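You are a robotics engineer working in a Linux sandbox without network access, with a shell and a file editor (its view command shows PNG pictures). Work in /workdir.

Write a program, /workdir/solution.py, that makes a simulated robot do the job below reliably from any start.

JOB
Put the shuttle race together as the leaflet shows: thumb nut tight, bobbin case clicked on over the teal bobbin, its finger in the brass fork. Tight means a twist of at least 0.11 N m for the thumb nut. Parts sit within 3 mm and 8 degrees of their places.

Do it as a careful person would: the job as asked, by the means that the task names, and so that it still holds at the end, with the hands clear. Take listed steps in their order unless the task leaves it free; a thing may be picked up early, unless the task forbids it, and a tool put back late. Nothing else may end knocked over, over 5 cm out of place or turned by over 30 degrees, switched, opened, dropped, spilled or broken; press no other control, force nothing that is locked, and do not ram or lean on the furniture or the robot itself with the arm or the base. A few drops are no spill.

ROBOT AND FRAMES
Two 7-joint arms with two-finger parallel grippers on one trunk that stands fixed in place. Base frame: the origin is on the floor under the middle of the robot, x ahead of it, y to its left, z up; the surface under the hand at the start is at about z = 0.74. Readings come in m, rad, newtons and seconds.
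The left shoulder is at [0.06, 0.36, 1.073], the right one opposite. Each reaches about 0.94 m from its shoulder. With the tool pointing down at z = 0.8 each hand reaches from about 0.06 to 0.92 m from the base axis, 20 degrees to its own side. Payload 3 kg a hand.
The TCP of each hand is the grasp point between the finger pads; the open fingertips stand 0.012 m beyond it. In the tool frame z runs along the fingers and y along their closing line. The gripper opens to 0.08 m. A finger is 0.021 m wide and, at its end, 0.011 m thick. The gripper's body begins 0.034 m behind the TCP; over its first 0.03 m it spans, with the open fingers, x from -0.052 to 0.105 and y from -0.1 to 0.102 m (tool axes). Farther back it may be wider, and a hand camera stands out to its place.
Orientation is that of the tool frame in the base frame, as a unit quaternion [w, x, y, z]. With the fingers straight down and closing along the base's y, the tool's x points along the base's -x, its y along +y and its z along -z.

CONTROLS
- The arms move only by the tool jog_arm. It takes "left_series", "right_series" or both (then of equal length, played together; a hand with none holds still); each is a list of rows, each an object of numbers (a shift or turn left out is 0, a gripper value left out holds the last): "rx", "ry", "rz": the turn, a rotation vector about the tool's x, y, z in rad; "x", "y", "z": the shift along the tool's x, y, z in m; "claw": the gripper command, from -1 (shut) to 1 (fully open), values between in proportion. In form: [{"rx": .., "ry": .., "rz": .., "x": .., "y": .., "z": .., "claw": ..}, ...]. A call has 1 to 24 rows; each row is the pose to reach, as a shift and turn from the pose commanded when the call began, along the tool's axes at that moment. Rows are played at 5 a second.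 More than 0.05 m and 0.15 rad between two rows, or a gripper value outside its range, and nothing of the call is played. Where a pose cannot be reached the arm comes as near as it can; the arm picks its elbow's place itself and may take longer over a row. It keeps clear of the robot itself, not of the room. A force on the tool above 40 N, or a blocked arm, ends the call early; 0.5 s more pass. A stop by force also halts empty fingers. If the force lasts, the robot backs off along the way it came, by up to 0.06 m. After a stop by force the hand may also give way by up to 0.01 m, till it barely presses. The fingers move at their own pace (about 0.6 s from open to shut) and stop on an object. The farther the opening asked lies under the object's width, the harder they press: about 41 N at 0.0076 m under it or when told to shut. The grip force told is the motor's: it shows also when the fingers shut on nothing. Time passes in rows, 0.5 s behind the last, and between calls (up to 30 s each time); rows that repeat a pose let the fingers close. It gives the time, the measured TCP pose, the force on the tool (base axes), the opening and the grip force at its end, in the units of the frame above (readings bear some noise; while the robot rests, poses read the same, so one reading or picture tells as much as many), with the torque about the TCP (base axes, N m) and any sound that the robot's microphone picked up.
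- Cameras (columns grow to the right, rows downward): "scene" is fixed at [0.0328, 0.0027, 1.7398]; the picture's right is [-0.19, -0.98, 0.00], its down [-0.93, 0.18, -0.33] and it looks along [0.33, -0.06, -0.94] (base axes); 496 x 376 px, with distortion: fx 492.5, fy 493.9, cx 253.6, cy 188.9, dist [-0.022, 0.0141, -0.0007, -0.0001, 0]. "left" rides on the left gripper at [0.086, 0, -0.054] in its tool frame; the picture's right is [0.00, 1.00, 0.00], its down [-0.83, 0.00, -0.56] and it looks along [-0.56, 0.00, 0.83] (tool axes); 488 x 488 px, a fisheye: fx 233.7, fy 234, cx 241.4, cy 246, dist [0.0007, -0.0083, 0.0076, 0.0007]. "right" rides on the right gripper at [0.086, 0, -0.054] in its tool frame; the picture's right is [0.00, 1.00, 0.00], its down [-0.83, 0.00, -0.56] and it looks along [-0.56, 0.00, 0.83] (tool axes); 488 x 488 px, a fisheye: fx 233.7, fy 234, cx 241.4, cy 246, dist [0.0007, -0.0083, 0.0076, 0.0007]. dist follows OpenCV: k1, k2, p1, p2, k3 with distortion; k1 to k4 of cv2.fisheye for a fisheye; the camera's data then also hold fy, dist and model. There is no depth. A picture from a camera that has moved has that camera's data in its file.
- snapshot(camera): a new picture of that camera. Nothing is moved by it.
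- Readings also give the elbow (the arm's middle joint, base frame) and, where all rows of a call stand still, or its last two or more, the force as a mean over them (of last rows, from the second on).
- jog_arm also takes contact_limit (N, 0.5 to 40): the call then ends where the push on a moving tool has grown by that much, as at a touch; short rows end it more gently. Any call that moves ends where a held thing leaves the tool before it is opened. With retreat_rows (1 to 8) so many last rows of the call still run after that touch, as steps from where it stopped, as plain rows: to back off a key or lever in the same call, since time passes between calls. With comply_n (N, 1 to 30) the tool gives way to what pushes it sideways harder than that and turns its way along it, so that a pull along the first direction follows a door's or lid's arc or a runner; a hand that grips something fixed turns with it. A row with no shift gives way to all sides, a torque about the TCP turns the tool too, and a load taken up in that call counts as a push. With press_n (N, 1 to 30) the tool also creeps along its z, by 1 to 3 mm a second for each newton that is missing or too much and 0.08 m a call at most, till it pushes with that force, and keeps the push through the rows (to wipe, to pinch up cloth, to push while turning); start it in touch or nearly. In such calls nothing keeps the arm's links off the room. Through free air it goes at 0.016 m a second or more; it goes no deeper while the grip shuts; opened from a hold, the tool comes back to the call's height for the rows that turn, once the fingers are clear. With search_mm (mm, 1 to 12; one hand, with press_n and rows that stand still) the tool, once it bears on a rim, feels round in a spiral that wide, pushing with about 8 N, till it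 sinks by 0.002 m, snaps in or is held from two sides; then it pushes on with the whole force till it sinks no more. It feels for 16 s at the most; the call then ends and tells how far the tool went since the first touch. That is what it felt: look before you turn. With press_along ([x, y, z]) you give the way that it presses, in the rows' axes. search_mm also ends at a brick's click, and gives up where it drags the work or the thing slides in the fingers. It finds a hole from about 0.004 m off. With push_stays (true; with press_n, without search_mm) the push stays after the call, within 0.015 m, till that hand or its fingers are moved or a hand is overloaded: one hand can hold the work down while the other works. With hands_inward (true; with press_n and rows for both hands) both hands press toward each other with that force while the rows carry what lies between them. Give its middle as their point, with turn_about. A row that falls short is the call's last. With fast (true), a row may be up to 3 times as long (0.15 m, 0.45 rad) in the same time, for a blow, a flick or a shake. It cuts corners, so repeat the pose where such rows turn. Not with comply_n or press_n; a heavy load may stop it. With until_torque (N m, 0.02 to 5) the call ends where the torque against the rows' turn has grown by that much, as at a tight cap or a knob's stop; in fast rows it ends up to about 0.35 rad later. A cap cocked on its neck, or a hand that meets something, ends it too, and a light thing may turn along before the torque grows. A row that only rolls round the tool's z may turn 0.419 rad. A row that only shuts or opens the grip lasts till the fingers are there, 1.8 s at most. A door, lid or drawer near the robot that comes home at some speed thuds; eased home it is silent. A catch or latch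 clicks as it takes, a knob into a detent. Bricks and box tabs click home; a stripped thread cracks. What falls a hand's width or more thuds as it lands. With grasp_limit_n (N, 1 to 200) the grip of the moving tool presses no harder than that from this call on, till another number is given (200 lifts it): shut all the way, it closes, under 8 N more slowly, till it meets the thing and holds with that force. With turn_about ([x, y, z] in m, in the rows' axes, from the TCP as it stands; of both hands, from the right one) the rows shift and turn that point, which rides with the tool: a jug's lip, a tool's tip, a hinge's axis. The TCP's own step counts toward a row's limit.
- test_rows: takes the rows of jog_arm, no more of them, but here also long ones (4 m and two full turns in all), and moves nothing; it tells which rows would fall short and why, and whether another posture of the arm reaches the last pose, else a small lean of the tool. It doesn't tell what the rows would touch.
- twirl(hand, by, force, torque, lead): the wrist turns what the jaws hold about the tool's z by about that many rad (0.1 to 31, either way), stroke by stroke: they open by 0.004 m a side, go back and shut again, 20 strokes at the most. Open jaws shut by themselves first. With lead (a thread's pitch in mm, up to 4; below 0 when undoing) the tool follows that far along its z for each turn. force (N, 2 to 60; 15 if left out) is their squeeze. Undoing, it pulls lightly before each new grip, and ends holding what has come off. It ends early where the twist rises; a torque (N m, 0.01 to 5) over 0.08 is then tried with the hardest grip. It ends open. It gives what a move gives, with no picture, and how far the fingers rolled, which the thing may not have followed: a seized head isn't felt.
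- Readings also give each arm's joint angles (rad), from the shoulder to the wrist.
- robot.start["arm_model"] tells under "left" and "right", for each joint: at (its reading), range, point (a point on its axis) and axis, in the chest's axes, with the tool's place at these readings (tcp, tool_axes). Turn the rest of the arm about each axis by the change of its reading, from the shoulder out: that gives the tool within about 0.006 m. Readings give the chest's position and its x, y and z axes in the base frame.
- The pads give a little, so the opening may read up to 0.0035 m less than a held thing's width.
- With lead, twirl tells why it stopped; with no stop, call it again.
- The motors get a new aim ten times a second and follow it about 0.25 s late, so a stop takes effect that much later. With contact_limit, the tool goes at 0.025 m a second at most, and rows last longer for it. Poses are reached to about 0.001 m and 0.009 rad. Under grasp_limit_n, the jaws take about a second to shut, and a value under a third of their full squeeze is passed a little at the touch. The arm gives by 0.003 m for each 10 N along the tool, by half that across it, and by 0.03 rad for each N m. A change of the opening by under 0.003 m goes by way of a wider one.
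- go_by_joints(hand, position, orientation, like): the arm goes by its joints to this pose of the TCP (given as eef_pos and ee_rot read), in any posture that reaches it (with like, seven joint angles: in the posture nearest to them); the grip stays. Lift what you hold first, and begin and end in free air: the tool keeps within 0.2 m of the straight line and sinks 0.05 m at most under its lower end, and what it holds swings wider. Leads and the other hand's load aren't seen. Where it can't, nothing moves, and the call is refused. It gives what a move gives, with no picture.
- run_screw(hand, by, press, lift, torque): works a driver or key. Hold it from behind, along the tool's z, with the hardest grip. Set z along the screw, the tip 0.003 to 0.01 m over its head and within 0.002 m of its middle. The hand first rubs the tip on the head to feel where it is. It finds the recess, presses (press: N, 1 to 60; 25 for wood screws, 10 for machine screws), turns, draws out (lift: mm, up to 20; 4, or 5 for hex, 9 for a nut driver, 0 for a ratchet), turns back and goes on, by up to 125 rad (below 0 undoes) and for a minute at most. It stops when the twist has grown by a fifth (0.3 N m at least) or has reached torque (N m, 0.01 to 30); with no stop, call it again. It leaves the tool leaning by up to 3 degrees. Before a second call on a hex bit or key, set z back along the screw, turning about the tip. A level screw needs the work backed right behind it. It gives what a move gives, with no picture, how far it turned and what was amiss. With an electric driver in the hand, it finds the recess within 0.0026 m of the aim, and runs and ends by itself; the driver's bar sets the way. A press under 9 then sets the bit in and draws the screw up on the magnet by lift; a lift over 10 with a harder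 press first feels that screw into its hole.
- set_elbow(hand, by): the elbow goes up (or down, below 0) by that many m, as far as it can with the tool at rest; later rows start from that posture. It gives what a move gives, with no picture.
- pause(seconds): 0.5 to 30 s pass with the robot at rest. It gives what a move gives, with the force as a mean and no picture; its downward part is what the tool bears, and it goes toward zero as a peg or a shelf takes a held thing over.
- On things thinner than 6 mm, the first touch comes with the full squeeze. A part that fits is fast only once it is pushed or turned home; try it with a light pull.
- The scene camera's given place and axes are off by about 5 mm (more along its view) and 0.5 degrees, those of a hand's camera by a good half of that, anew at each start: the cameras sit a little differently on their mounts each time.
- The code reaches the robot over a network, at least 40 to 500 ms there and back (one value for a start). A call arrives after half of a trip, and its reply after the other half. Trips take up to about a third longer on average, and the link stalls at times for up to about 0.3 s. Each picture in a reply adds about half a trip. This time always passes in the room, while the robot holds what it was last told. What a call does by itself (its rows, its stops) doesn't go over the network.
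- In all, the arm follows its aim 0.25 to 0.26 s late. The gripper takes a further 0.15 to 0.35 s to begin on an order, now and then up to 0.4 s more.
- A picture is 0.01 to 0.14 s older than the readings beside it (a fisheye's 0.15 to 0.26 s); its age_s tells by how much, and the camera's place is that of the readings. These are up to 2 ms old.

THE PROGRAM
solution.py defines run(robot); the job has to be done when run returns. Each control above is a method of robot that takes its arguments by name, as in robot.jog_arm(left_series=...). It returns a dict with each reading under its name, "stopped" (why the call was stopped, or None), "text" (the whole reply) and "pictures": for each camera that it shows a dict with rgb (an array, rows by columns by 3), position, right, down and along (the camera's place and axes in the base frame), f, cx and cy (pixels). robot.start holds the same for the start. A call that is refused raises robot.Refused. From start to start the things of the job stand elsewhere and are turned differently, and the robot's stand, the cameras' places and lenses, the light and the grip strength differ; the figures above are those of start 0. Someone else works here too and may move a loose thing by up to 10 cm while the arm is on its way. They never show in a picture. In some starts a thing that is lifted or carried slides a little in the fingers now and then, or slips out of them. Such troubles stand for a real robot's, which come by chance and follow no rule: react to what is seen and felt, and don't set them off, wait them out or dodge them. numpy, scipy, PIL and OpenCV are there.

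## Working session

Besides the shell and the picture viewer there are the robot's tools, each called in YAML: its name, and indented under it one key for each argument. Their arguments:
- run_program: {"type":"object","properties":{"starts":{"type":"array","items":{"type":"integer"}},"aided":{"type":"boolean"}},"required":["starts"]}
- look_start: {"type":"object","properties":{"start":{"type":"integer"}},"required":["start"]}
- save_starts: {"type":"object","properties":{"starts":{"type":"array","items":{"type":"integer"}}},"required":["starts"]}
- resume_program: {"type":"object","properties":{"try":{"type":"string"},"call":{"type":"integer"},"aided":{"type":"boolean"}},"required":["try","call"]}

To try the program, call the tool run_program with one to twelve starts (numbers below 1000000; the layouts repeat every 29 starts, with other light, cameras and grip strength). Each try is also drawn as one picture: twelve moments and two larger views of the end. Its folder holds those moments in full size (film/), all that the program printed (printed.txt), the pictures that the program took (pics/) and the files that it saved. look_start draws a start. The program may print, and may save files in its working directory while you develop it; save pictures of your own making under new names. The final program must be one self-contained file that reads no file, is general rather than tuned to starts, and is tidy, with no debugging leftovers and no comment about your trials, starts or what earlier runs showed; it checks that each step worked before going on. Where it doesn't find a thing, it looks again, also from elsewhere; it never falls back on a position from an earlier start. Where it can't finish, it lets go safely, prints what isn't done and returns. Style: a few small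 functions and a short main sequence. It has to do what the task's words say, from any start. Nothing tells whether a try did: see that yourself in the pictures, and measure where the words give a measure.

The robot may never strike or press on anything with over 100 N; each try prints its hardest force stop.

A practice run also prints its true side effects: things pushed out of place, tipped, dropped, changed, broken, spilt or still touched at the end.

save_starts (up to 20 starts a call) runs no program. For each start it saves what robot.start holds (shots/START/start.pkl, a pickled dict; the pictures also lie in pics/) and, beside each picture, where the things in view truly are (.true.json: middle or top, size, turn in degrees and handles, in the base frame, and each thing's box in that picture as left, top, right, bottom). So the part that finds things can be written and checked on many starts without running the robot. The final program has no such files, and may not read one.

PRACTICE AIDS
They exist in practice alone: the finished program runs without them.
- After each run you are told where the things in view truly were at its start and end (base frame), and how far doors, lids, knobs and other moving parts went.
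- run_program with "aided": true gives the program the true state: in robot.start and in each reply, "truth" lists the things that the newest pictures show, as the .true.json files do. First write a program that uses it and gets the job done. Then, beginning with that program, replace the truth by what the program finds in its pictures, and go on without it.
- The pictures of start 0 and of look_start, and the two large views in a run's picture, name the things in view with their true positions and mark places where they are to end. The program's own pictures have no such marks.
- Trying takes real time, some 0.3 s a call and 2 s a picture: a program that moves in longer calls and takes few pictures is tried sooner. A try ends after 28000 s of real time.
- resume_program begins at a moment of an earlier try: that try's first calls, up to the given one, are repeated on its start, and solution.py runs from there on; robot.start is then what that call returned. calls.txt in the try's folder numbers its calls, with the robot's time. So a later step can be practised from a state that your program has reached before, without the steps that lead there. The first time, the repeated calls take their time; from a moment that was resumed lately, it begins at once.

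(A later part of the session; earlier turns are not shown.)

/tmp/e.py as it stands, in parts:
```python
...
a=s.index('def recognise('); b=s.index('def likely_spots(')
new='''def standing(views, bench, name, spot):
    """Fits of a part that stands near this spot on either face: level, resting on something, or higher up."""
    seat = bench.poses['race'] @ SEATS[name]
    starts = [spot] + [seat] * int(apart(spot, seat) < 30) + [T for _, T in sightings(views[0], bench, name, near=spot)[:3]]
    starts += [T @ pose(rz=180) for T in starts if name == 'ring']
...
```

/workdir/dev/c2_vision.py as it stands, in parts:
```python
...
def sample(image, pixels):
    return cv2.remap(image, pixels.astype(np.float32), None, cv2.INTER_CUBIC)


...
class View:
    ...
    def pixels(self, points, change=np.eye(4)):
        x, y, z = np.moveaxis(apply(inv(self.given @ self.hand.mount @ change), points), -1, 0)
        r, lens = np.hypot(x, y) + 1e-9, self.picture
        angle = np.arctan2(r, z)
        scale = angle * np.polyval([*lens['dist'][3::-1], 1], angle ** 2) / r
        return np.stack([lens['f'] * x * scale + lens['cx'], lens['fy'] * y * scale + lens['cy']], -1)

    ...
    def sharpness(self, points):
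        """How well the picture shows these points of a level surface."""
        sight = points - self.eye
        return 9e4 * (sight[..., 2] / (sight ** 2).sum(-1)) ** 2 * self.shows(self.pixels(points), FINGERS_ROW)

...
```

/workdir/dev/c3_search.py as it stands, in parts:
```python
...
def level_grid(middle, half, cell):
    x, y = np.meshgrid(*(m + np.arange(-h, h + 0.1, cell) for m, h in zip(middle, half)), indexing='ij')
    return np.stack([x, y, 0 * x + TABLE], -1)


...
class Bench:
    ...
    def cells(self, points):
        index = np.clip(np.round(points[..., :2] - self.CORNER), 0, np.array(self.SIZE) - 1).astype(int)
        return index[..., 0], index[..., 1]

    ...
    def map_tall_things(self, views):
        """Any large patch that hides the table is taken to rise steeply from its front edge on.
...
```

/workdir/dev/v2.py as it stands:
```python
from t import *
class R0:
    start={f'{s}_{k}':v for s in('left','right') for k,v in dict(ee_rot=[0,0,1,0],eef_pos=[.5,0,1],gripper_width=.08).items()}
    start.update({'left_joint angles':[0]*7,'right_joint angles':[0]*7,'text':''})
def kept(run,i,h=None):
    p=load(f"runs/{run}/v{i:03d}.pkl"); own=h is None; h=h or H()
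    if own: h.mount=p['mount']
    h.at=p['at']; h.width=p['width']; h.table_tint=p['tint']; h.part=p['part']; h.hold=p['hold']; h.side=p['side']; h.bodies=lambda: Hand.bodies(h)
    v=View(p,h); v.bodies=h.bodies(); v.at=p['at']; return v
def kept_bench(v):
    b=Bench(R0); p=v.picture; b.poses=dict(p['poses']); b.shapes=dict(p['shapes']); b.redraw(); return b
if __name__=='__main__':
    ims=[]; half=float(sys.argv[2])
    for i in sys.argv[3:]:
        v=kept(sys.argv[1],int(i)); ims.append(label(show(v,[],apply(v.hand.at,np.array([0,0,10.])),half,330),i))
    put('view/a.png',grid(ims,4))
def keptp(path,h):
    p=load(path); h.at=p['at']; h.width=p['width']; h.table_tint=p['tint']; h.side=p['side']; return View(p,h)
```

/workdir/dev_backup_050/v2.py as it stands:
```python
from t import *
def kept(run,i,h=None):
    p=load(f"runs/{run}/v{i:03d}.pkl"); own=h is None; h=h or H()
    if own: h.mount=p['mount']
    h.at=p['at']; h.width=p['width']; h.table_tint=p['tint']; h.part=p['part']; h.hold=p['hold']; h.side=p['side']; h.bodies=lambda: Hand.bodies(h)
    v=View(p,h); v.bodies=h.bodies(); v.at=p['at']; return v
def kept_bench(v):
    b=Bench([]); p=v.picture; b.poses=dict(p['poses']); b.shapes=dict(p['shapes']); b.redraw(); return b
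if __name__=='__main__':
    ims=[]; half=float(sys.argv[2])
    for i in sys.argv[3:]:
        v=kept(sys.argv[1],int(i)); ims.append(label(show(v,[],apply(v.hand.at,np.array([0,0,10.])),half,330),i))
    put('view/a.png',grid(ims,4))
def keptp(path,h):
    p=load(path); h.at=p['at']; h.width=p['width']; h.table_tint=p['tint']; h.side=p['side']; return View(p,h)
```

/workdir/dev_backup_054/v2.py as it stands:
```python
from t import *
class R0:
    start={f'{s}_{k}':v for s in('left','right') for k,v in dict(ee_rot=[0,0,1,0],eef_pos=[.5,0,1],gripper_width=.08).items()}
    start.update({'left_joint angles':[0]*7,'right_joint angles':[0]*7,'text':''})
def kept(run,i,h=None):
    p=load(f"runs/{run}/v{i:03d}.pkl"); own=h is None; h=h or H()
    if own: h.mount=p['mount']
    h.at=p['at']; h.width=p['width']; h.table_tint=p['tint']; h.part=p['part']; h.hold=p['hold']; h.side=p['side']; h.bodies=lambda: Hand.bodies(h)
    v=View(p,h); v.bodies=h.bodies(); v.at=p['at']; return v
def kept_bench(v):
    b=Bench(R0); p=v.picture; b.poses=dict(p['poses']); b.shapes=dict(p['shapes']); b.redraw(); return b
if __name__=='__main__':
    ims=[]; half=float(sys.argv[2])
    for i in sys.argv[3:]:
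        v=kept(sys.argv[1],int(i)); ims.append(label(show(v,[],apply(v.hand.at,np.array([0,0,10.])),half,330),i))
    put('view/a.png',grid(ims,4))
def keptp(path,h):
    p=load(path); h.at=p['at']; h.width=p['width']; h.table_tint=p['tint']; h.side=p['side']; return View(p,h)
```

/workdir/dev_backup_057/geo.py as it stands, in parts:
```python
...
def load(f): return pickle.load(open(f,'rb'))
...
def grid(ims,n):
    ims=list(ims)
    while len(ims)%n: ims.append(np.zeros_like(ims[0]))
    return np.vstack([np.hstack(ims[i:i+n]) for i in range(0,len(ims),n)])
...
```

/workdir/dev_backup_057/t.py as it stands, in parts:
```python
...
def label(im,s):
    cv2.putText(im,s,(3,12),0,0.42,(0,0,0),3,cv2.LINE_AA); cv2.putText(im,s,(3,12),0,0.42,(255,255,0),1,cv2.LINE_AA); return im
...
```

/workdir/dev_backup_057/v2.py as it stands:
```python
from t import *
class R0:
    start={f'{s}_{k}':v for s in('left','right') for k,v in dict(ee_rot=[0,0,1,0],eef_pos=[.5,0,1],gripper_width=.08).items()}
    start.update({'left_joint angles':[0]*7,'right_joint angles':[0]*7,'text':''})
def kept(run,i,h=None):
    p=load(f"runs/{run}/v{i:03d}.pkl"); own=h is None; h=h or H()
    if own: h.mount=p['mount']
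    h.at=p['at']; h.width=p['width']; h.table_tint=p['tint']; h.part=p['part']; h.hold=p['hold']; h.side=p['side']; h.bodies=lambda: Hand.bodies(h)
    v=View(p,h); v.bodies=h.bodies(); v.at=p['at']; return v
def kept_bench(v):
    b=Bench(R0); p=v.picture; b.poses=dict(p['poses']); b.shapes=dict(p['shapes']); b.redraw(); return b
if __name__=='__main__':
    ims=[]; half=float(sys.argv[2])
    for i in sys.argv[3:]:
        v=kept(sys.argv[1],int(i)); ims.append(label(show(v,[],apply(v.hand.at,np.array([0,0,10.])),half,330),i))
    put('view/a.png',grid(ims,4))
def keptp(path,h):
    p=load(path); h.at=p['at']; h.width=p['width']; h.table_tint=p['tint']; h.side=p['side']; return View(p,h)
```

View /workdir/view/a.png

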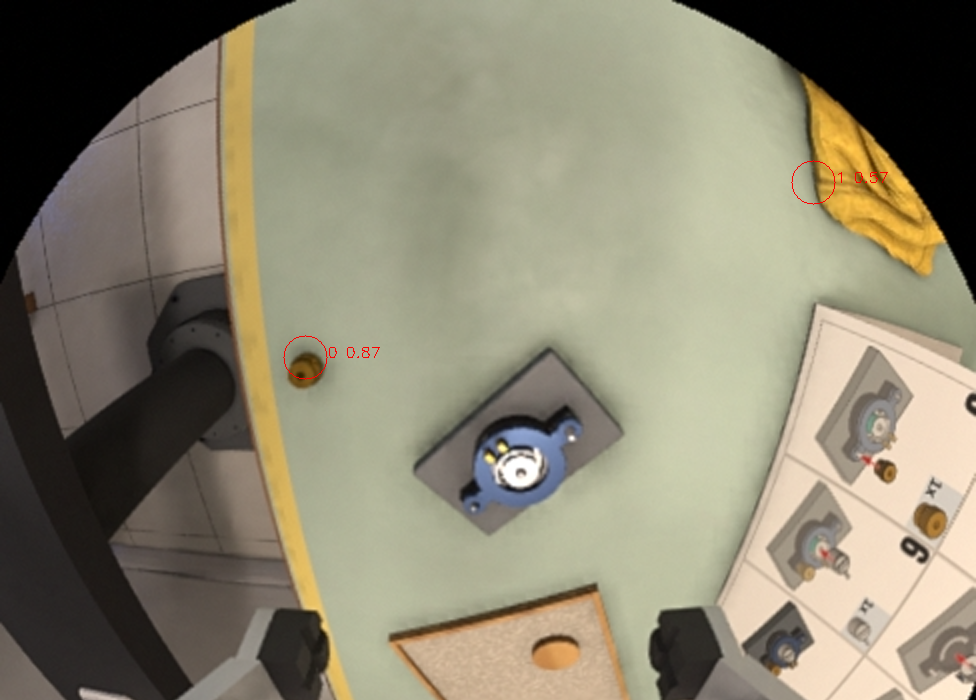

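```bash
cd /workdir; cat > dev/u6.py <<'E'
from v2 import *
ims=[]
for run in sys.argv[1:]:
    hs={}; views=[]
    last=kept(run,17)
    for i in range(1,9):
        p=load(f'runs/{run}/v{i:03d}.pkl'); 
        q=[x for x in (load(f'runs/{run}/v{j:03d}.pkl') for j in range(17,60)) if x['side']==p['side']]
        q=q[0] if q else load(f'runs/{run}/v016.pkl')
        v=kept(run,i); v.hand.mount=q['mount']; v.hand.table_tint=q['tint']; views.append(v)
    b=kept_bench(last); b.map_tall_things(views)
    grid_=level_grid((600,-50),(400,650),2); w=[v.sharpness(grid_)**2 for v in views]
    im=(sum(x[...,None]*sample(v.picture['rgb'].astype(np.float32),v.pixels(grid_)) for v,x in zip(views,w))/(sum(w)[...,None]+1e-9)).clip(0,255)
    o=b.open[b.cells(grid_)]; tl=b.tall[b.cells(grid_)]
    im[...,0]=np.where(o>0,im[...,0],255); im[...,2]=np.where(tl>0,255,im[...,2])
    ims.append(label(np.ascontiguousarray(im.astype(np.uint8)[::-1,::-1]),run))
put('view/a.png',grid(ims,2))
E
python3 dev/u6.py 060_start70 060_start63 059_start145 059_start155
```

```text
(no output)
```

View /workdir/view/a.png

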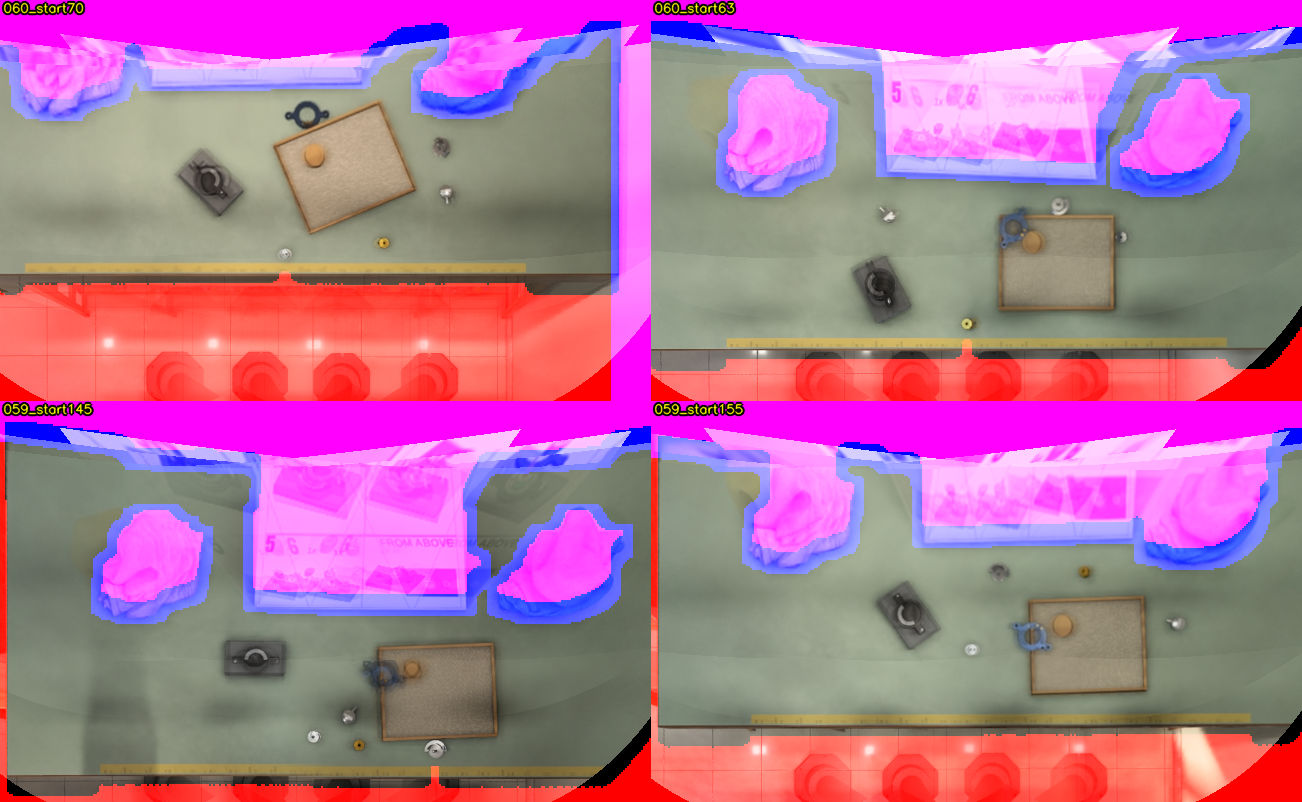

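```bash
cd /workdir; ls; ls dev; wc -l dev/c*.py; ls runs | tail -20
```

```text
data
dev
dev_backup_050
dev_backup_054
dev_backup_057
pics
runs
shots
solution.py
start0
view
X.pkl
alt.py
build.py
c1_shapes.py
c2_vision.py
c3_search.py
c4_hand.py
c5_look.py
c6_steps.py
col.py
collect.py
dbg.py
ds.pkl
ds.py
ed.py
exp1.py
exp2.py
exp20.py
exp21.py
exp22.py
exp23.py
exp24.py
exp25.py
exp3.py
exp4.py
exp48.py
exp5.py
exp50.py
exp55.py
exp56.py
expT.py
final_v1.py
fit0.py
g1.py
g2.py
g3.py
geo.py
h1.py
j.py
k1.py
k10.py
k11.py
k2.py
k3.py
k4.py
k5.py
k6.py
k7.py
k8.py
k9.py
layouts.txt
leaf.py
lib0.py
measure.py
mos.py
old
parts.py
parts2.py
r2.pkl
r2.py
r3.py
r4.py
r5.py
r6.py
r7.py
r8.py
refit.py
s1.py
s2.py
s3.py
s4.py
s5.py
seat.pkl
sheet.py
t.py
t1.py
t10.py
t11.py
t12.py
t13.py
t14.py
t15.py
t16.py
t17.py
t18.py
t19.py
t2.py
t3.py
t4.py
t5.py
t6.py
t7.py
t8.py
t9.py
u1.py
u2.py
u3.py
u4.py
u5.py
u6.py
v1.py
v2.py
  191 dev/c1_shapes.py
  131 dev/c2_vision.py
  168 dev/c3_search.py
  180 dev/c4_hand.py
  262 dev/c5_look.py
  344 dev/c6_steps.py
    8 dev/col.py
   98 dev/collect.py
 1382 total
058_start142
058_start143
059_start144
059_start145
059_start146
059_start147
059_start148
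059_start149
059_start150
059_start151
059_start152
059_start153
059_start154
059_start155
060_start20
060_start34
060_start44
060_start63
060_start70
060_start75
```

```bash
cd /workdir; cat dev/c5_look.py
```

```text
# ---------------------------------------------------------------- looking

FLAT = (4, 4, 0.005, 0.005, 0.005, 9)  # how far a thing that stands on level ground may be from where it seems to be
ASKEW = (4, 4, 5, 8, 8, 9)
SURVEY = [(520, 340, 1080, 0), (520, 110, 1080, 0), (320, 110, 970, 10), (320, 340, 970, 10)]


def survey(bench):
    """Eight pictures of the whole table."""
    views = []
    for hand in bench.hands:
        for x, y, z, tilt in SURVEY:
            hand.travel(pose(x, y * hand.sign, z, ry=tilt) @ DOWN @ pose(*-CAMERA), bench, 80)
            views.append(hand.look())
        learn_table_tint(views[-4:])
    map_table(views, bench)
    return views


def map_table(views, bench):
    """Finds the tray and the tall things."""
    starts = [T @ pose(rz=turn) for _, T in spots_seen(views, bench, 'tray')[:4] for turn in (0, 180)]
    starts += [bench.poses['tray']] if 'tray' in bench.poses else []
    if starts:
        bench.poses['tray'], support = best_fit(views, SHAPES['tray'], starts, (9, 9, *FLAT[2:]))
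        log('tray', support, err('tray', bench.poses['tray']))  # DEV
    bench.map_tall_things(views)


def look_at(hand, bench, spot, ahead=65, height=125, rolls=range(-130, 131, 10)):
    """A picture with the spot at this x of the tool and so far under the camera, or as near to that as there is room."""
    def cost(T):
        overlap = bench.overlap(apply(pose(z=-10) @ hand.in_reach(T), hull(80)))
        return hand.strain(T) + overlap + abs(hand.roll(T) - hand.roll(hand.aim)) / 100 + T[2, 3] / 10

    goal = min((hand.above(spot, height + higher, roll) @ pose(-ahead, 0, -CAMERA[2])
                for roll in rolls for higher in (0, 25, 50, 90)), key=cost)
    hand.travel(hand.in_reach(goal), bench, None if hand.part else 80)
    return hand.look()


def follow_up(view, bench):
    """Corrects the poses of tray and race from a close picture. Tells whether the race was seen at its place."""
    seen = set()
    for name, reach in ('tray', 190), ('race', 130):
        if name in bench.poses and norm(bench.poses[name][:2, 3] - view.eye[:2]) < reach:
            T, support = fit([view], bench.shapes[name], bench.poses[name], FLAT, view.hand.bodies())
            log('   follow', name, support, numbers(inv(bench.poses[name]) @ T)[[0, 1, 5]], err(name, T))  # DEV
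            if support > 0.25:
                bench.poses[name] = T
                seen.add(name)
    if 'race' in seen:
        view.ignore(bench.shapes['race'], bench.poses['race'], view.hand.bodies())
    bench.redraw()
    return 'race' in seen


def race_in(view, bench):
    """The race as a picture from above shows it, at whatever height it seems to be."""
    found = sightings(view, bench, 'race')
    if not found:
        return None, 0
    starts = [found[0][1] @ pose(z=z, rz=turn) for z in (-6, 0, 6) for turn in (0, 180)]
    return best_fit([view], bench.shapes['race'], starts, (4, 4, 4, 0.5, 0.5, 9))


def calibrate(hand, bench, spot):
    """Finds the race, and how the camera sits on the hand, from pictures on three sides. Tells whether they agree."""
    hand.mount, views, seen = np.eye(4), [], []
    for roll in -110, 0, 110:
        views.append(look_at(hand, bench, spot, 75, 135, range(roll - 30, roll + 31, 10)))
        spot, support = race_in(views[-1], bench)
        log('race', hand.side, support, err('race', spot))  # DEV
        if support < 0.3:
            return False
        seen.append(spot[:3, 3] - [0, 0, TABLE])
        bench.poses['race'] = spot
        bench.redraw()
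    x, y, *shift = np.linalg.lstsq(np.vstack([np.c_[np.eye(3, 2), -view.given[:3, :3]] for view in views]),
                                   np.concatenate(seen), rcond=None)[0]
    hand.mount = pose(*shift)
    views.append(look_at(hand, bench, spot, 0, 135))
    race, _ = best_fit(views, SHAPES['race'], [pose(x, y, TABLE, rz=heading(spot) + turn) for turn in (0, 180)], FLAT)
    for _ in range(2):
        race, support = fit(views, SHAPES['race'], race, FLAT, reaches=(4, 3, 3, 2, 2, 1.5, 1.5), with_mount=True)
    log('mount', np.array(shift), numbers(hand.mount), support, err('race', race))  # DEV
    bench.poses['race'] = race
    return support > 0.35 and norm(shift) < 15


def get_bearings(bench):
    """Maps the table, finds the race and the parts, and calibrates the hands' cameras."""
    for _ in range(3):
        with suppress(Trouble):
            views = survey(bench)
            for _, spot in spots_seen(views, bench, 'race')[:1] * 2:
                if all(calibrate(hand, bench, bench.poses.get('race', spot)) for hand in bench.hands[::-1]):
                    map_table(views, bench)
                    return bench.take_stock(views, spot)
        bench.poses.pop('race', None)
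    raise Trouble('the race is not to be seen')


def watch_race(hand, bench):
    """A picture from where the hand is, if the race is still under it. Else finds the race again and gives None."""
    view = hand.look()
    if follow_up(view, bench):
        return view
    for height in 220, 320:
        race, support = race_in(look_at(hand, bench, bench.poses['race'], 30, height), bench)
        if support > 0.2:
            race, support = race_in(look_at(hand, bench, race, 75, 140), bench)
            log('race anew', support, err('race', race))  # DEV
            if support > 0.3:
                bench.poses['race'] = pose(*race[:2, 3], TABLE, rz=heading(race))
                bench.redraw()
                return None
    raise Trouble('the race is not to be seen')


# The ways in which a part can lie other than upright: how far it is tipped, and how it is turned about its axis.
LEANING = [(38, spin) for spin in (0, 90, 180, 270)]
TIPPED = {'bobbin': [(38, 0), (90, 0)], 'nut': [(38, 0), (93, 0), (180, 0)], 'ring': LEANING,
          'hook': LEANING + [(90, 180), (125, 0), (187, 0)], 'case': LEANING + [(90, 0), (90, 115), (90, -115), (135, 90), (135, -90)]}


PLAIN = 0.62    # the merit of a fit that leaves no doubt


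def best(results):
    return max(results, key=lambda result: result[0])


def judge(views, bench, name, start, give=ASKEW):
    """Fits a part from this pose on: (merit, pose). Edges and colour count for it, an unlikely pose against it."""
    T, support = fit(views, SHAPES[name], start, give, [(bench.shapes['race'], bench.poses['race'])], least=120)
    points, seat = apply(T, creases(SHAPES[name])[:, :3]), bench.poses['race'] @ SEATS[name]
    sunk = (bench.read(bench.ground, points) - points[:, 2]).max()
    afloat = (points[:, 2] - bench.read(bench.solid, points)).min()
    unlikely = 0.03 * (give is ASKEW) + 0.03 * max(sunk - 1.5, 0.5 * (lean(T) > 30)) + 0.015 * max(afloat - 2, 0)
    in_seat = give is FLAT and apart(T, seat) < 2.7 and abs(T - seat)[2, 3] < 0.1
    few_edges = name == 'nut' and abs(lean(T) - 90) < 12
    colour = np.mean([view.contrast(name, T) for view in views])
    return support + (0.42 if few_edges else 0.3) * colour + 0.1 * in_seat - unlikely, T


def raised(T, view, height):
    """The pose that is so much higher on the camera's line of sight."""
    sight = view.eye - T[:3, 3]
    return pose(*height * sight / sight[2]) @ T


def middle(name, T):
    return pose(*apply(T, lattice(SHAPES[name]).mean(0)))


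def shaken(name, T, view):
    """Poses round about this one, and those that are easily taken for it."""
    about = middle(name, T)
    turns = [*np.eye(3) * 14, *np.eye(3) * -14, (0, 0, 90), (0, 0, 180), (0, 0, -90)]
    spins = [] if name in ROUND else range(45, 360, 45)
    return ([about @ pose(0, 0, 0, *turn) @ inv(about) @ T for turn in turns] + [T @ pose(rz=spin) for spin in spins]
            + [T, raised(T, view, 9)])


def best_apart(results, count):
    """The best few poses that differ clearly."""
    poses = []
    for _, T in sorted(results, key=lambda result: -result[0]):
        if len(poses) < count and all(norm(numbers(inv(T) @ other)) > 6 for other in poses):
            poses.append(T)
    return poses


def standing(views, bench, name, spot):
    """Fits of a part that stands near this spot on either face: level, resting on something, or higher up."""
    seat = bench.poses['race'] @ SEATS[name]
    starts = [spot] + [seat] * int(apart(spot, seat) < 30) + [T for _, T in sightings(views[0], bench, name, near=spot)[:3]]
    starts += [T @ pose(rz=180) for T in starts if name == 'ring']
    results = [judge(views, bench, name, T, FLAT) for T in starts if lean(T) < 30]
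    starts += [T @ lying(name, 180, 180, centred=False) for T in starts if name not in ('bobbin', 'ring')]
    return results + [judge(views, bench, name, start) for T in starts
                      for start in (bench.resting(name, T), raised(T, views[0], 7))]


def recognise(views, bench, name, spot):
    """The likeliest pose of a part near this spot, as (merit, pose). Unless it plainly stands there, every way of
    lying is tried and the best fits are shaken. It has no merit where another part fits better."""
    results = standing(views, bench, name, spot)
    STAGES[:] = [best(results)]  # DEV
    if best(results)[0] > PLAIN:
        return best(results)
    ways, place = [lying(name, *way) for way in TIPPED[name]], middle(name, best(results)[1])
    starts = [T for _, T in sightings(views[0], bench, name, ways, spot)[:12]]
    starts += [place @ pose(rz=turn) @ way for turn in range(0, 360, 30) for way in ways]
    results += [judge(views, bench, name, bench.resting(name, T)) for T in starts]
    STAGES.append(best(results))  # DEV
    for _ in range(3):
        results += [judge(views, bench, name, start) for T in best_apart(results, 2) for start in shaken(name, T, views[0])]
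        STAGES.append(best(results))  # DEV
    merit, T = best(results)
    for other in bench.to_fit[1:] if merit < PLAIN else ():
        rival, where = best(standing(views, bench, other, spot))
        if rival > max(merit, 0.5) and apart(middle(other, where), middle(name, T)) < 12:
            STAGES.append((-rival, T))  # DEV
            return 0, T
    return merit, T


STAGES = []  # DEV
def inspect(bench, name, spot, enough, again=True):
    """The pose of a part near this spot, from a picture from above and one from aside; None if it is not there."""
    hand, views = hand_for(bench, spot), []
    for ahead in 65, 10:
        views.append(look_at(hand, bench, spot, ahead))
        follow_up(views[-1], bench)
    merit, T = recognise(views, bench, name, spot)
    log('inspect', hand.side, name, [(round(s, 2), round(lean(R))) for s, R in STAGES], err(name, T))  # DEV
    if again and 0.33 < merit < PLAIN and apart(T, spot) > 15:
        return inspect(bench, name, T, enough, again=False)
    if merit < enough + 0.08 * (name == 'nut'):
        return None
    if name in ROUND or lean(T) > 30:
        return T
    return best_fit(views, SHAPES[name], [T @ pose(rz=turn) for turn in (-7, 0, 7)], ASKEW if lean(T) > 0.1 else FLAT,
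                    [(bench.shapes['race'], bench.poses['race'])])[0]


def likely_spots(bench, name, last):
    """Where to look for a part: where it was last seen, round about there, where else it seemed to be, anywhere."""
    tried, rests = [], [np.eye(4)] + [lying(name, 90)] * (name in ROUND)
    if last is not None:
        yield last
        with suppress(Trouble):
            view = look_at(hand_for(bench, last), bench, last, 0, 260)
            follow_up(view, bench)
            tried = [T for _, T in spots_seen([view], bench, name, [last], rests)[:3]]
        yield from tried
        tried.append(last)
    yield from (T for _, T in bench.spots[name] if all(apart(T, other) > 18 for other in tried))
    yield bench.poses['race'] @ SEATS[name]
    yield from (T for _, T in spots_seen(survey(bench), bench, name, (), rests)[:5])


def locate(bench, name):
    """Finds a part, content with less in a second round. Another part that was taken to lie there is now looked for
    at this one's old place."""
    last = bench.poses.pop(name, None)
    for enough, spot in ((enough, spot) for enough in (0.45, 0.38) for spot in likely_spots(bench, name, last)):
        T = None
        with suppress(Trouble):
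            T = inspect(bench, name, spot, enough)
        if T is not None:
            for mistaken in [other for other in SEATS if other in bench.poses and apart(bench.poses[other], T) < 14]:
                bench.poses[mistaken] = T if last is None else last
            bench.redraw()
            bench.poses[name] = T
            log('located', name, err(name, T))  # DEV
            return T
    return None
```

```bash
cd /workdir; cat dev/c6_steps.py
```

```text
# ---------------------------------------------------------------- picking and placing

def grips(name):
    """The grips on an upright part: TCP pose in the part's frame, width, cost, and whether it fits at the seat."""
    def grip(turn, x, y, tips, width, cost, fits=True):
        return [(pose(rz=turn) @ pose(x, y, tips + abs(tilt) / 7, rz=flip) @ DOWN @ pose(ry=tilt) @ pose(z=-TIP),
                 width, cost + abs(tilt) / 2, fits and not tilt)
                for flip in (0, 180) for tilt in ((0, -14, 14) if tips > 2 else (0, -7, 7))]

    if name == 'hook':
        ways = [grip(turn, x, 6.1, tips, 17.4, abs(turn) / 20 + abs(x) + tips - 6.5)
                for turn in range(-35, 36, 7) for x in (0, -4, 4) for tips in (6.5, 10)]
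        ways += [grip(90 + turn, 4.5, 0, 6.5, 28.2, 6 + abs(turn) / 10) for turn in (-10, 0, 10)]
    elif name == 'ring':
        ways = [grip(90, x, 0, 5.9, 13.8, 24.8 - x, x > 20) for x in (24.8, 21, 17)]
        ways += [grip(turn, 39, 0, 1.2, 13.7, 10, False) for turn in (0, 180)]
        ways += [grip(turn, 0, 28.5, 1.2, 30.6, 10, False) for turn in (-90, 90)]
        ways += [grip(turn, 0, 0, 1.2, 53.8, 4 + abs(turn) / 20) for turn in range(-45, 46, 15)]
    elif name == 'case':
        ways = [grip(90 + turn, x, 0, tips, 24.6, abs(x) + tips - 8, abs(turn) == 40)
                for turn in range(-40, 41, 10) for x in (0, -4, 4) for tips in (8, 11.5)]
    else:
        width, depths = {'bobbin': (20.2, (3, 6.5)), 'nut': (19.4, (3.5, 6.5, 11.5))}[name]
        ways = [grip(turn, x, 0, tips, width, abs(x) + tips - depths[0])
                for turn in range(0, 180, 10) for x in (0, -4, 4, -7, 7) for tips in depths]
    return [way for pair in ways for way in pair]


def seat_cost(hand, bench, T, wide=False):
    return hand.strain(T) + bench.overlap(apply(T, BODY), wide) / 2


def fingertips(tool, width):
    return apply(tool, np.array([[0, width / 2, TIP], [0, -width / 2, TIP]]))


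def grip_cost(hand, bench, tool, width, wide=False):
    """What speaks against a grip: strain, things in the way, and that one like it has failed before."""
    missed = sum(np.exp(-cdist(fingertips(tool, width), miss, 'sqeuclidean') / 20).sum() for miss in hand.misses)
    return seat_cost(hand, bench, tool, wide) + 3 * bench.overlap(apply(tool, hull(width + 8)[len(BODY):])) + 12 * missed


def choose_grip(bench, name, T):
    """The best hand and grip, the grip's width, and whether the part can go to its seat in it."""
    ways, seat = [(hand, *way) for hand in bench.hands for way in grips(name)], bench.poses['race'] @ SEATS[name]
    here = np.array([cost + grip_cost(hand, bench, T @ G, width) + hand.parked for hand, G, width, cost, _ in ways])
    there = np.array([0.6 * hand.stretch(seat[:3, 3]) + (0 if name in ROUND else seat_cost(hand, bench, seat @ G))
                      if fits else np.inf for hand, G, _, _, fits in ways])
    there -= there.min()
    best = (here + np.minimum(there, 20)).argmin()
    log('grip', ways[best][0].side, name, numbers(ways[best][1] @ DOWN)[[0, 1, 2, 5]], ways[best][2], 'cost', here[best], there[best], 'roll', ways[best][0].roll(T @ ways[best][1]), 'lean', lean(ways[best][1] @ DOWN))  # DEV
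    return *ways[best][:3], there[best] < 20


def pick(hand, bench, name, T, G, width):
    """Grips a part gently, so that it is not flung if it slips, and lifts it a little."""
    hand.misses.append(fingertips(T @ G, width))
    hand.travel(T @ G @ pose(z=-24), bench, width + 8)
    view = hand.look()
    follow_up(view, bench)
    seen, support = fit([view], SHAPES[name], T, (2, 2, 0.3, 0.5, 0.5, 3), hand.bodies())
    log('hover', name, support, numbers(inv(T) @ seen))  # DEV
    if support < 0.2:
        raise Trouble(f'the {name} is no longer there')
    if hand.move(T @ G @ pose(z=-5), step=2, contact_limit=4):
        hand.move(T @ G, step=0.8, contact_limit=4)
    short = -apply(inv(T @ G), hand.at[:3, 3])[2]
    if short > 3:
        raise Trouble(f'a finger met something beside the {name}')
    hand.grip(width - 4.2)
    hand.rest()
    hand.part, hand.span = name, width
    hand.hold = hand.gripped = inv(hand.at) @ T
    hand.hold[1, 3] = inv(G)[1, 3]
    del bench.poses[name]
    bench.redraw()
    hand.first_seen = seen_in_hand(hand.look(), hand)
    log('gripped', name, 'short', short, 'width', hand.width, width, CLOCK[1][hand.side + '_gripper_force'])  # DEV
    if abs(hand.width - width + 0.7) > 1.6 or not hand.move(pose(z=10) @ hand.aim, step=3, contact_limit=5):
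        release(hand, bench)
        raise Trouble(f'the {name} did not come up')
    hand.misses.pop()
    bench.sounds.clear()


def holding(hand):
    return hand.part and hand.width > hand.span - 2.6


def release(hand, bench):
    """Opens the fingers, draws them back, and notes where the part should now be."""
    name, T = hand.part, hand.at @ hand.hold
    hand.grip(hand.span + 6)
    hand.part, bench.poses[name] = None, T
    hand.move(hand.aim @ pose(z=-26), step=9)
    bench.redraw()


def free_spots(hand, bench):
    """Bare places on the table near the hand, well away from everything, that both hands reach, as (cost, pose)."""
    grid = level_grid((520, -50), (220, 350), 20).reshape(-1, 3)
    cells = bench.cells(grid)
    room = np.minimum(bench.room, ndimage.distance_transform_edt(bench.wide == 0) + 20)[cells]
    clear = ndimage.distance_transform_edt(bench.tall == 0)[cells]
    cost = (norm(grid - hand.at[:3, 3], axis=1) / 10 + 2 * np.maximum(75 - room, 0) + np.maximum(120 - clear, 0)
            + sum(other.stretch(grid + [20, 0, 0]) for other in bench.hands))
    return [(cost[i], pose(*grid[i])) for i in cost.argsort()[:40]]


def set_down(hand, bench, tool=None):
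    """Lowers the held part onto a free spot. Unless its tilt is given, the tool levels a part that is about upright."""
    if tool is None:
        tool = inv(hand.hold) if lean(hand.hold) > 145 else DOWN
    points = apply(tool @ hand.hold, creases(SHAPES[hand.part])[:, :3])
    tool = pose(*-points.mean(0)[:2], -min(*points[:, 2], *apply(tool, hull(hand.span))[:, 2] - 1.5)) @ tool
    ways = [(cost, spot @ pose(rz=turn) @ tool) for cost, spot in free_spots(hand, bench) for turn in range(0, 360, 15)]
    _, goal = min(ways, key=lambda way: way[0] + seat_cost(hand, bench, way[1], wide=True) + abs(hand.roll(way[1])) / 30)
    hand.travel(pose(z=14) @ goal, bench)
    hand.move(pose(z=-1) @ goal, step=0.8, contact_limit=3)
    release(hand, bench)


def purchase(points, tool):
    """Where the pads would close on these points: the tool's pose, the width, and a cost if they would bear badly."""
    x, y, z = apply(inv(tool), points).T
    between, on_pad = y[(abs(x) < 12) & (z < TIP + 1.5)], (abs(x) < 8.5) & (abs(z - 2) < 8.5)
    sides = [np.c_[x, z][on_pad & (abs(y - end) < 0.9)] for end in (between.min(initial=99), between.max(initial=-99))]
    if min(map(len, sides)) == 0:
        return tool, 0, np.inf
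    cost = 80 / min(map(len, sides)) ** 0.5 + norm(sides[0].mean(0) - sides[1].mean(0))
    return tool @ pose(y=(between.min() + between.max()) / 2), np.ptp(between) + 0.7, cost


def upturns(hand, bench, name, T):
    """Ways to grip a tipped part and tilt the tool so that it comes up: cost, grip, width and the tool's last tilt."""
    points, tilts = apply(T, lattice(SHAPES[name], 0.7)), (-28, -14, 0, 18, 36, 52)
    fallen, ground = np.degrees(np.arctan2(T[1, 2], T[0, 2])), points[:, 2].min()
    for turn, first, x, lift in product(range(0, 360, 90 if lean(T) < 160 else 30), tilts, range(-12, 13, 3), (1.5, 4, 8)):
        tool = pose(*points.mean(0)[:2], rz=fallen + turn) @ pose(x) @ DOWN @ pose(ry=first)
        tool, width, cost = purchase(points, pose(z=ground + lift - apply(tool, hull(0))[:, 2].min()) @ tool)
        last = min((DOWN @ pose(ry=tilt) for tilt in tilts), key=lambda last: lean(last @ inv(tool) @ T))
        drop = apply(last @ inv(tool), points[::7])[:, 2].min() - apply(last, hull(0))[:, 2].min()
        cost += lean(last @ inv(tool) @ T) / 4 + max(drop, 0) + grip_cost(hand, bench, tool, width, wide=True)
        yield cost, inv(T) @ tool, width, last


def turn_up(hand, bench, name, T):
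    """Turns a tipped part as far towards upright as the wrist can, and sets it down."""
    cost, G, width, last = min(upturns(hand, bench, name, T), key=lambda way: way[0])
    log('turn up', name, cost, numbers(G), width, lean(last @ inv(G)), 'tilts', lean(T @ G @ DOWN), lean(last @ DOWN))  # DEV
    pick(hand, bench, name, T, G, width)
    set_down(hand, bench, last)


def seen_in_hand(view, hand):
    """The held part's pose in the hand as a picture shows it, where it may have slid or swung since it was gripped."""
    swing = {'ring': pose(ry=10), 'case': pose(rz=8)}.get(hand.part)
    swings = [np.eye(4)] + ([] if swing is None else [swing, inv(swing)])
    starts = [hand.at @ pose(z=slid) @ swing @ hand.gripped for slid in (0, 3.5) for swing in swings]
    seen, support = best_fit([view], SHAPES[hand.part], starts, (0.8, 0.8, 3, 3, 3, 3), hand.bodies()[:1])
    log('in hand', hand.part, support, numbers(inv(hand.at) @ seen @ inv(hand.gripped)), hand.width, err(hand.part, seen))  # DEV
    return inv(hand.at) @ seen if support > 0.25 else hand.gripped


def check_hold(view, hand):
    """Makes sure that the part is still held, and notes where it is if it has slid or swung."""
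    if not holding(hand):
        raise Trouble(f'the {hand.part} slipped out')
    seen = seen_in_hand(view, hand)
    change = numbers(seen @ inv(hand.first_seen)) * [1, 0, 1, 0, 1, 1]
    hand.hold = pose(*change * (abs(change[2:]) > [1.8, 1, 2.5, 2.5]).any()) @ hand.gripped
    hand.alt = hand.gripped, seen, seen @ inv(hand.first_seen) @ hand.gripped  # DEV
    if change[2] > 4.2:
        raise Trouble(f'the {hand.part} slid to the fingertips')


# Heights in the race: where a part begins to meet it, where the part comes to bear, where the fingertips do.
DEPTHS = {'hook': (29, 22, 28), 'bobbin': (40, 23.6, 37), 'ring': (43, 28, 38), 'nut': (43, 38.5, 32.5),
          'case': (40, 23.6, 41)}
NUDGES = [(0.1 * k * np.cos(2.4 * k), 0.1 * k * np.sin(2.4 * k)) for k in range(10)]


def insert(hand, bench):
    """Lowers the held part into the race till it or the fingers bear there. Where it meets an edge it tries again."""
    name = hand.part
    meets, bears, tips = DEPTHS[name]
    turns = [pose(rz=turn) for turn in range(0, 360, 10 if name in ROUND else 360)]

    def tool(turn, height, x=0, y=0):
        return bench.poses['race'] @ pose(x, y, height - SEATS[name][2, 3]) @ SEATS[name] @ turn @ inv(hand.hold)

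    for nudge in NUDGES:
        turn = min(turns, key=lambda turn: seat_cost(hand, bench, tool(turn, bears))
                   + abs(hand.roll(tool(turn, bears)) - hand.roll(hand.aim)) / 100)
        hand.travel(tool(turn, max(meets + 10, 51)), bench)
        view = watch_race(hand, bench)
        if view is None:
            continue
        check_hold(view, hand)
        hand.move(tool(turn, meets + 3, *nudge), step=5, contact_limit=3)
        hand.move(tool(turn, bears - 2, *nudge), step=1, contact_limit=3)
        hand.rest()
        at = inv(bench.poses['race']) @ hand.at
        above = min((at @ hand.hold)[2, 3] - bears, at[2, 3] - TIP - tips)
        log('insert', hand.side, name, np.array(nudge), 'above', above, 'base', numbers(at @ hand.hold)[[0, 1, 2, 5]], 'tips', at[2, 3] - TIP, tell(name))  # DEV
        if TRUTH: log('  ALT', name, *np.round([*[v for H in hand.alt for v in (hand.at @ H)[:3, 3] - true_pose(name)[:3, 3]], *(bench.poses['race'] - true_pose('race'))[:2, 3], *hand.at[:2, 0], above], 2))  # DEV
        if above < 1.3 and holding(hand):
            release(hand, bench)
            bench.poses[name] = bench.poses['race'] @ SEATS[name]
            return
    raise Trouble(f'the {name} does not go in')


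def carry(bench, name, T):
    """Picks a part up and puts it into the race, or else down again where it is easier to take."""
    if lean(T) > 30:
        return turn_up(hand_for(bench, T), bench, name, T)
    hand, G, width, fits = choose_grip(bench, name, T)
    pick(hand, bench, name, T, G, width)
    if fits:
        insert(hand, bench)
    else:
        set_down(hand, bench)


def sits(bench, name, T, proud):
    """Whether a part at this pose is in its seat, or stands at most so far proud of it."""
    x, y, z, _, _, turn = numbers(inv(bench.poses['race'] @ SEATS[name]) @ T)
    log('sits', name, np.array([x, y, z, turn, lean(T)]), tell(name))  # DEV
    return np.hypot(x, y) < 2.7 and -3 < z < proud and lean(T) < 5 and (name in ROUND or abs(turn) < 6)


# ---------------------------------------------------------------- fastening

def tighten(hand, bench):
    """Turns the nut on in strokes till three of them stop at more than the twist asked for. As the wrist swings back
    after such a stop, the last turn is a slow one, in which the pads slip at about 0.19 N m."""
    nut = bench.poses['nut']

    def tool(roll, turned):
        return hand.above(bench.poses['race'] @ SEATS['nut'], max(nut[2, 3] - TABLE + 7 - turned / 450, 39.5) + TIP, roll)

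    rolls = np.arange(130, -131, -10)
    costs = np.array([bench.overlap(apply(tool(roll, 9000), BODY)) for roll in rolls])
    labels, _ = ndimage.label(costs <= np.sort(costs)[5])
    rolls = rolls[labels == np.bincount(labels[labels > 0]).argmax()][:25]
    hand.travel(pose(z=15) @ tool(rolls[0], 0), bench, 27)
    if not watch_race(hand, bench):
        raise Trouble('the race was moved')
    turned, stops = 0, 0
    while stops < 3 and turned < 3600:
        hand.grip(27, grasp_limit_n=200)
        hand.follow([hand.aim @ pose(rz=-turn) for turn in np.arange(20, rolls[0] - hand.roll(hand.aim) + 1, 20)])
        hand.move(tool(rolls[0], turned), step=5, contact_limit=8)
        hand.grip(0, grasp_limit_n=23)
        hand.jog([hand.aim @ pose(z=turn / 450, rz=turn) for turn in rolls[0] - rolls[2::2]], until_torque=0.125)
        turned, stops = turned + max(rolls[0] - hand.roll(hand.at), 20), stops + ('torque' in hand.stopped)
        log('stroke', turned, stops, hand.width, CLOCK[1][hand.side + '_gripper_force'], CLOCK[1][hand.side + '_torque'], numbers(inv(bench.poses['race'] @ SEATS['nut']) @ hand.at)[:3], tell('nut'), err('race', bench.poses['race']))  # DEV
    if stops == 3:
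        hand.jog([hand.aim @ pose(z=turn / 40, rz=turn) for turn in np.linspace(2.5, 60, 24)])
        log('last turn', hand.stopped, hand.width, CLOCK[1][hand.side + '_torque'], tell('nut'), err('race', bench.poses['race']))  # DEV
    hand.grip(27, grasp_limit_n=200)
    hand.move(pose(z=26) @ hand.aim)
    bench.poses['nut'] = bench.poses['race'] @ SEATS['nut']
    return stops == 3


def click_on(hand, bench):
    """Presses the case down with the shut fingers till it snaps on."""
    top = min((hand.above(bench.poses['case'], SEATS['case'][2, 3] + 18 + TIP, roll) for roll in range(-130, 131, 10)),
              key=lambda T: seat_cost(hand, bench, T) + abs(T[:3, 1] @ bench.poses['race'][:3, 0]))
    hand.travel(pose(z=22) @ top, bench, 0)
    if not watch_race(hand, bench):
        raise Trouble('the race was moved')
    hand.move(pose(z=5) @ top, step=3, contact_limit=4)
    for force in 8, 18:
        hand.move(pose(z=-7) @ top, step=0.7, contact_limit=force)
        log('press', force, hand.at[2, 3] - top[2, 3], bench.sounds, tell('case'))  # DEV
        if 'snap' in str(bench.sounds):
            break
    hand.move(pose(z=26) @ top)
    return 'snap' in str(bench.sounds)


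# How a part is made fast, and how far it may stand proud of its seat before that.
FASTENINGS = {'nut': (tighten, 7.5), 'case': (click_on, 4)}


# ---------------------------------------------------------------- the job

def let_go(bench):
    """Puts down what a hand still holds, and gets the fingers clear."""
    for hand in bench.hands:
        with suppress(Trouble):
            if holding(hand):
                set_down(hand, bench)
        with suppress(Trouble):
            if hand.part:
                release(hand, bench)
            elif hand.at[2, 3] < TABLE + 100:
                hand.move(hand.aim @ pose(z=-30))


def fit_part(bench, name):
    """Looks where a part is and takes the next step with it, until it is seen to be fast in its seat."""
    fasten, proud = FASTENINGS.get(name, (None, 2.3))
    state = 'loose'
    for _ in range(20):
        try:
            T = locate(bench, name)
            if T is None:
                break
            if state == 'jammed' or not sits(bench, name, T, proud):
                state = 'loose'
                carry(bench, name, T)
            elif not fasten or state == 'fast' and sits(bench, name, T, 2.5):
                return bench.build_in(name)
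            else:
                state = 'fast' if fasten(hand_for(bench, T), bench) else 'jammed'
        except Trouble as trouble:
            print(f'Looking again: {trouble}.')
            let_go(bench)
    raise Trouble(f'the {name} is lost or would not go on')


def run(robot):
    robot = Spy(robot)  # DEV
    bench = Bench(robot)
    try:
        get_bearings(bench)
        log('stock', *[(k, err(k, bench.poses[k])[:2]) for k in SEATS if k in bench.poses])  # DEV
        for name in SEATS:
            fit_part(bench, name)
        print('The shuttle race is together.')
    except Trouble as trouble:
        print(f'Gave up: {trouble}. Not fitted: {", ".join(bench.to_fit)}.')
    let_go(bench)
    for hand in bench.hands:
        with suppress(Trouble):
            hand.travel(hand.home, bench)
    log('end', *[(k, *tell(k)[1:]) for k in SEATS])  # DEV
    report()  # DEV
```

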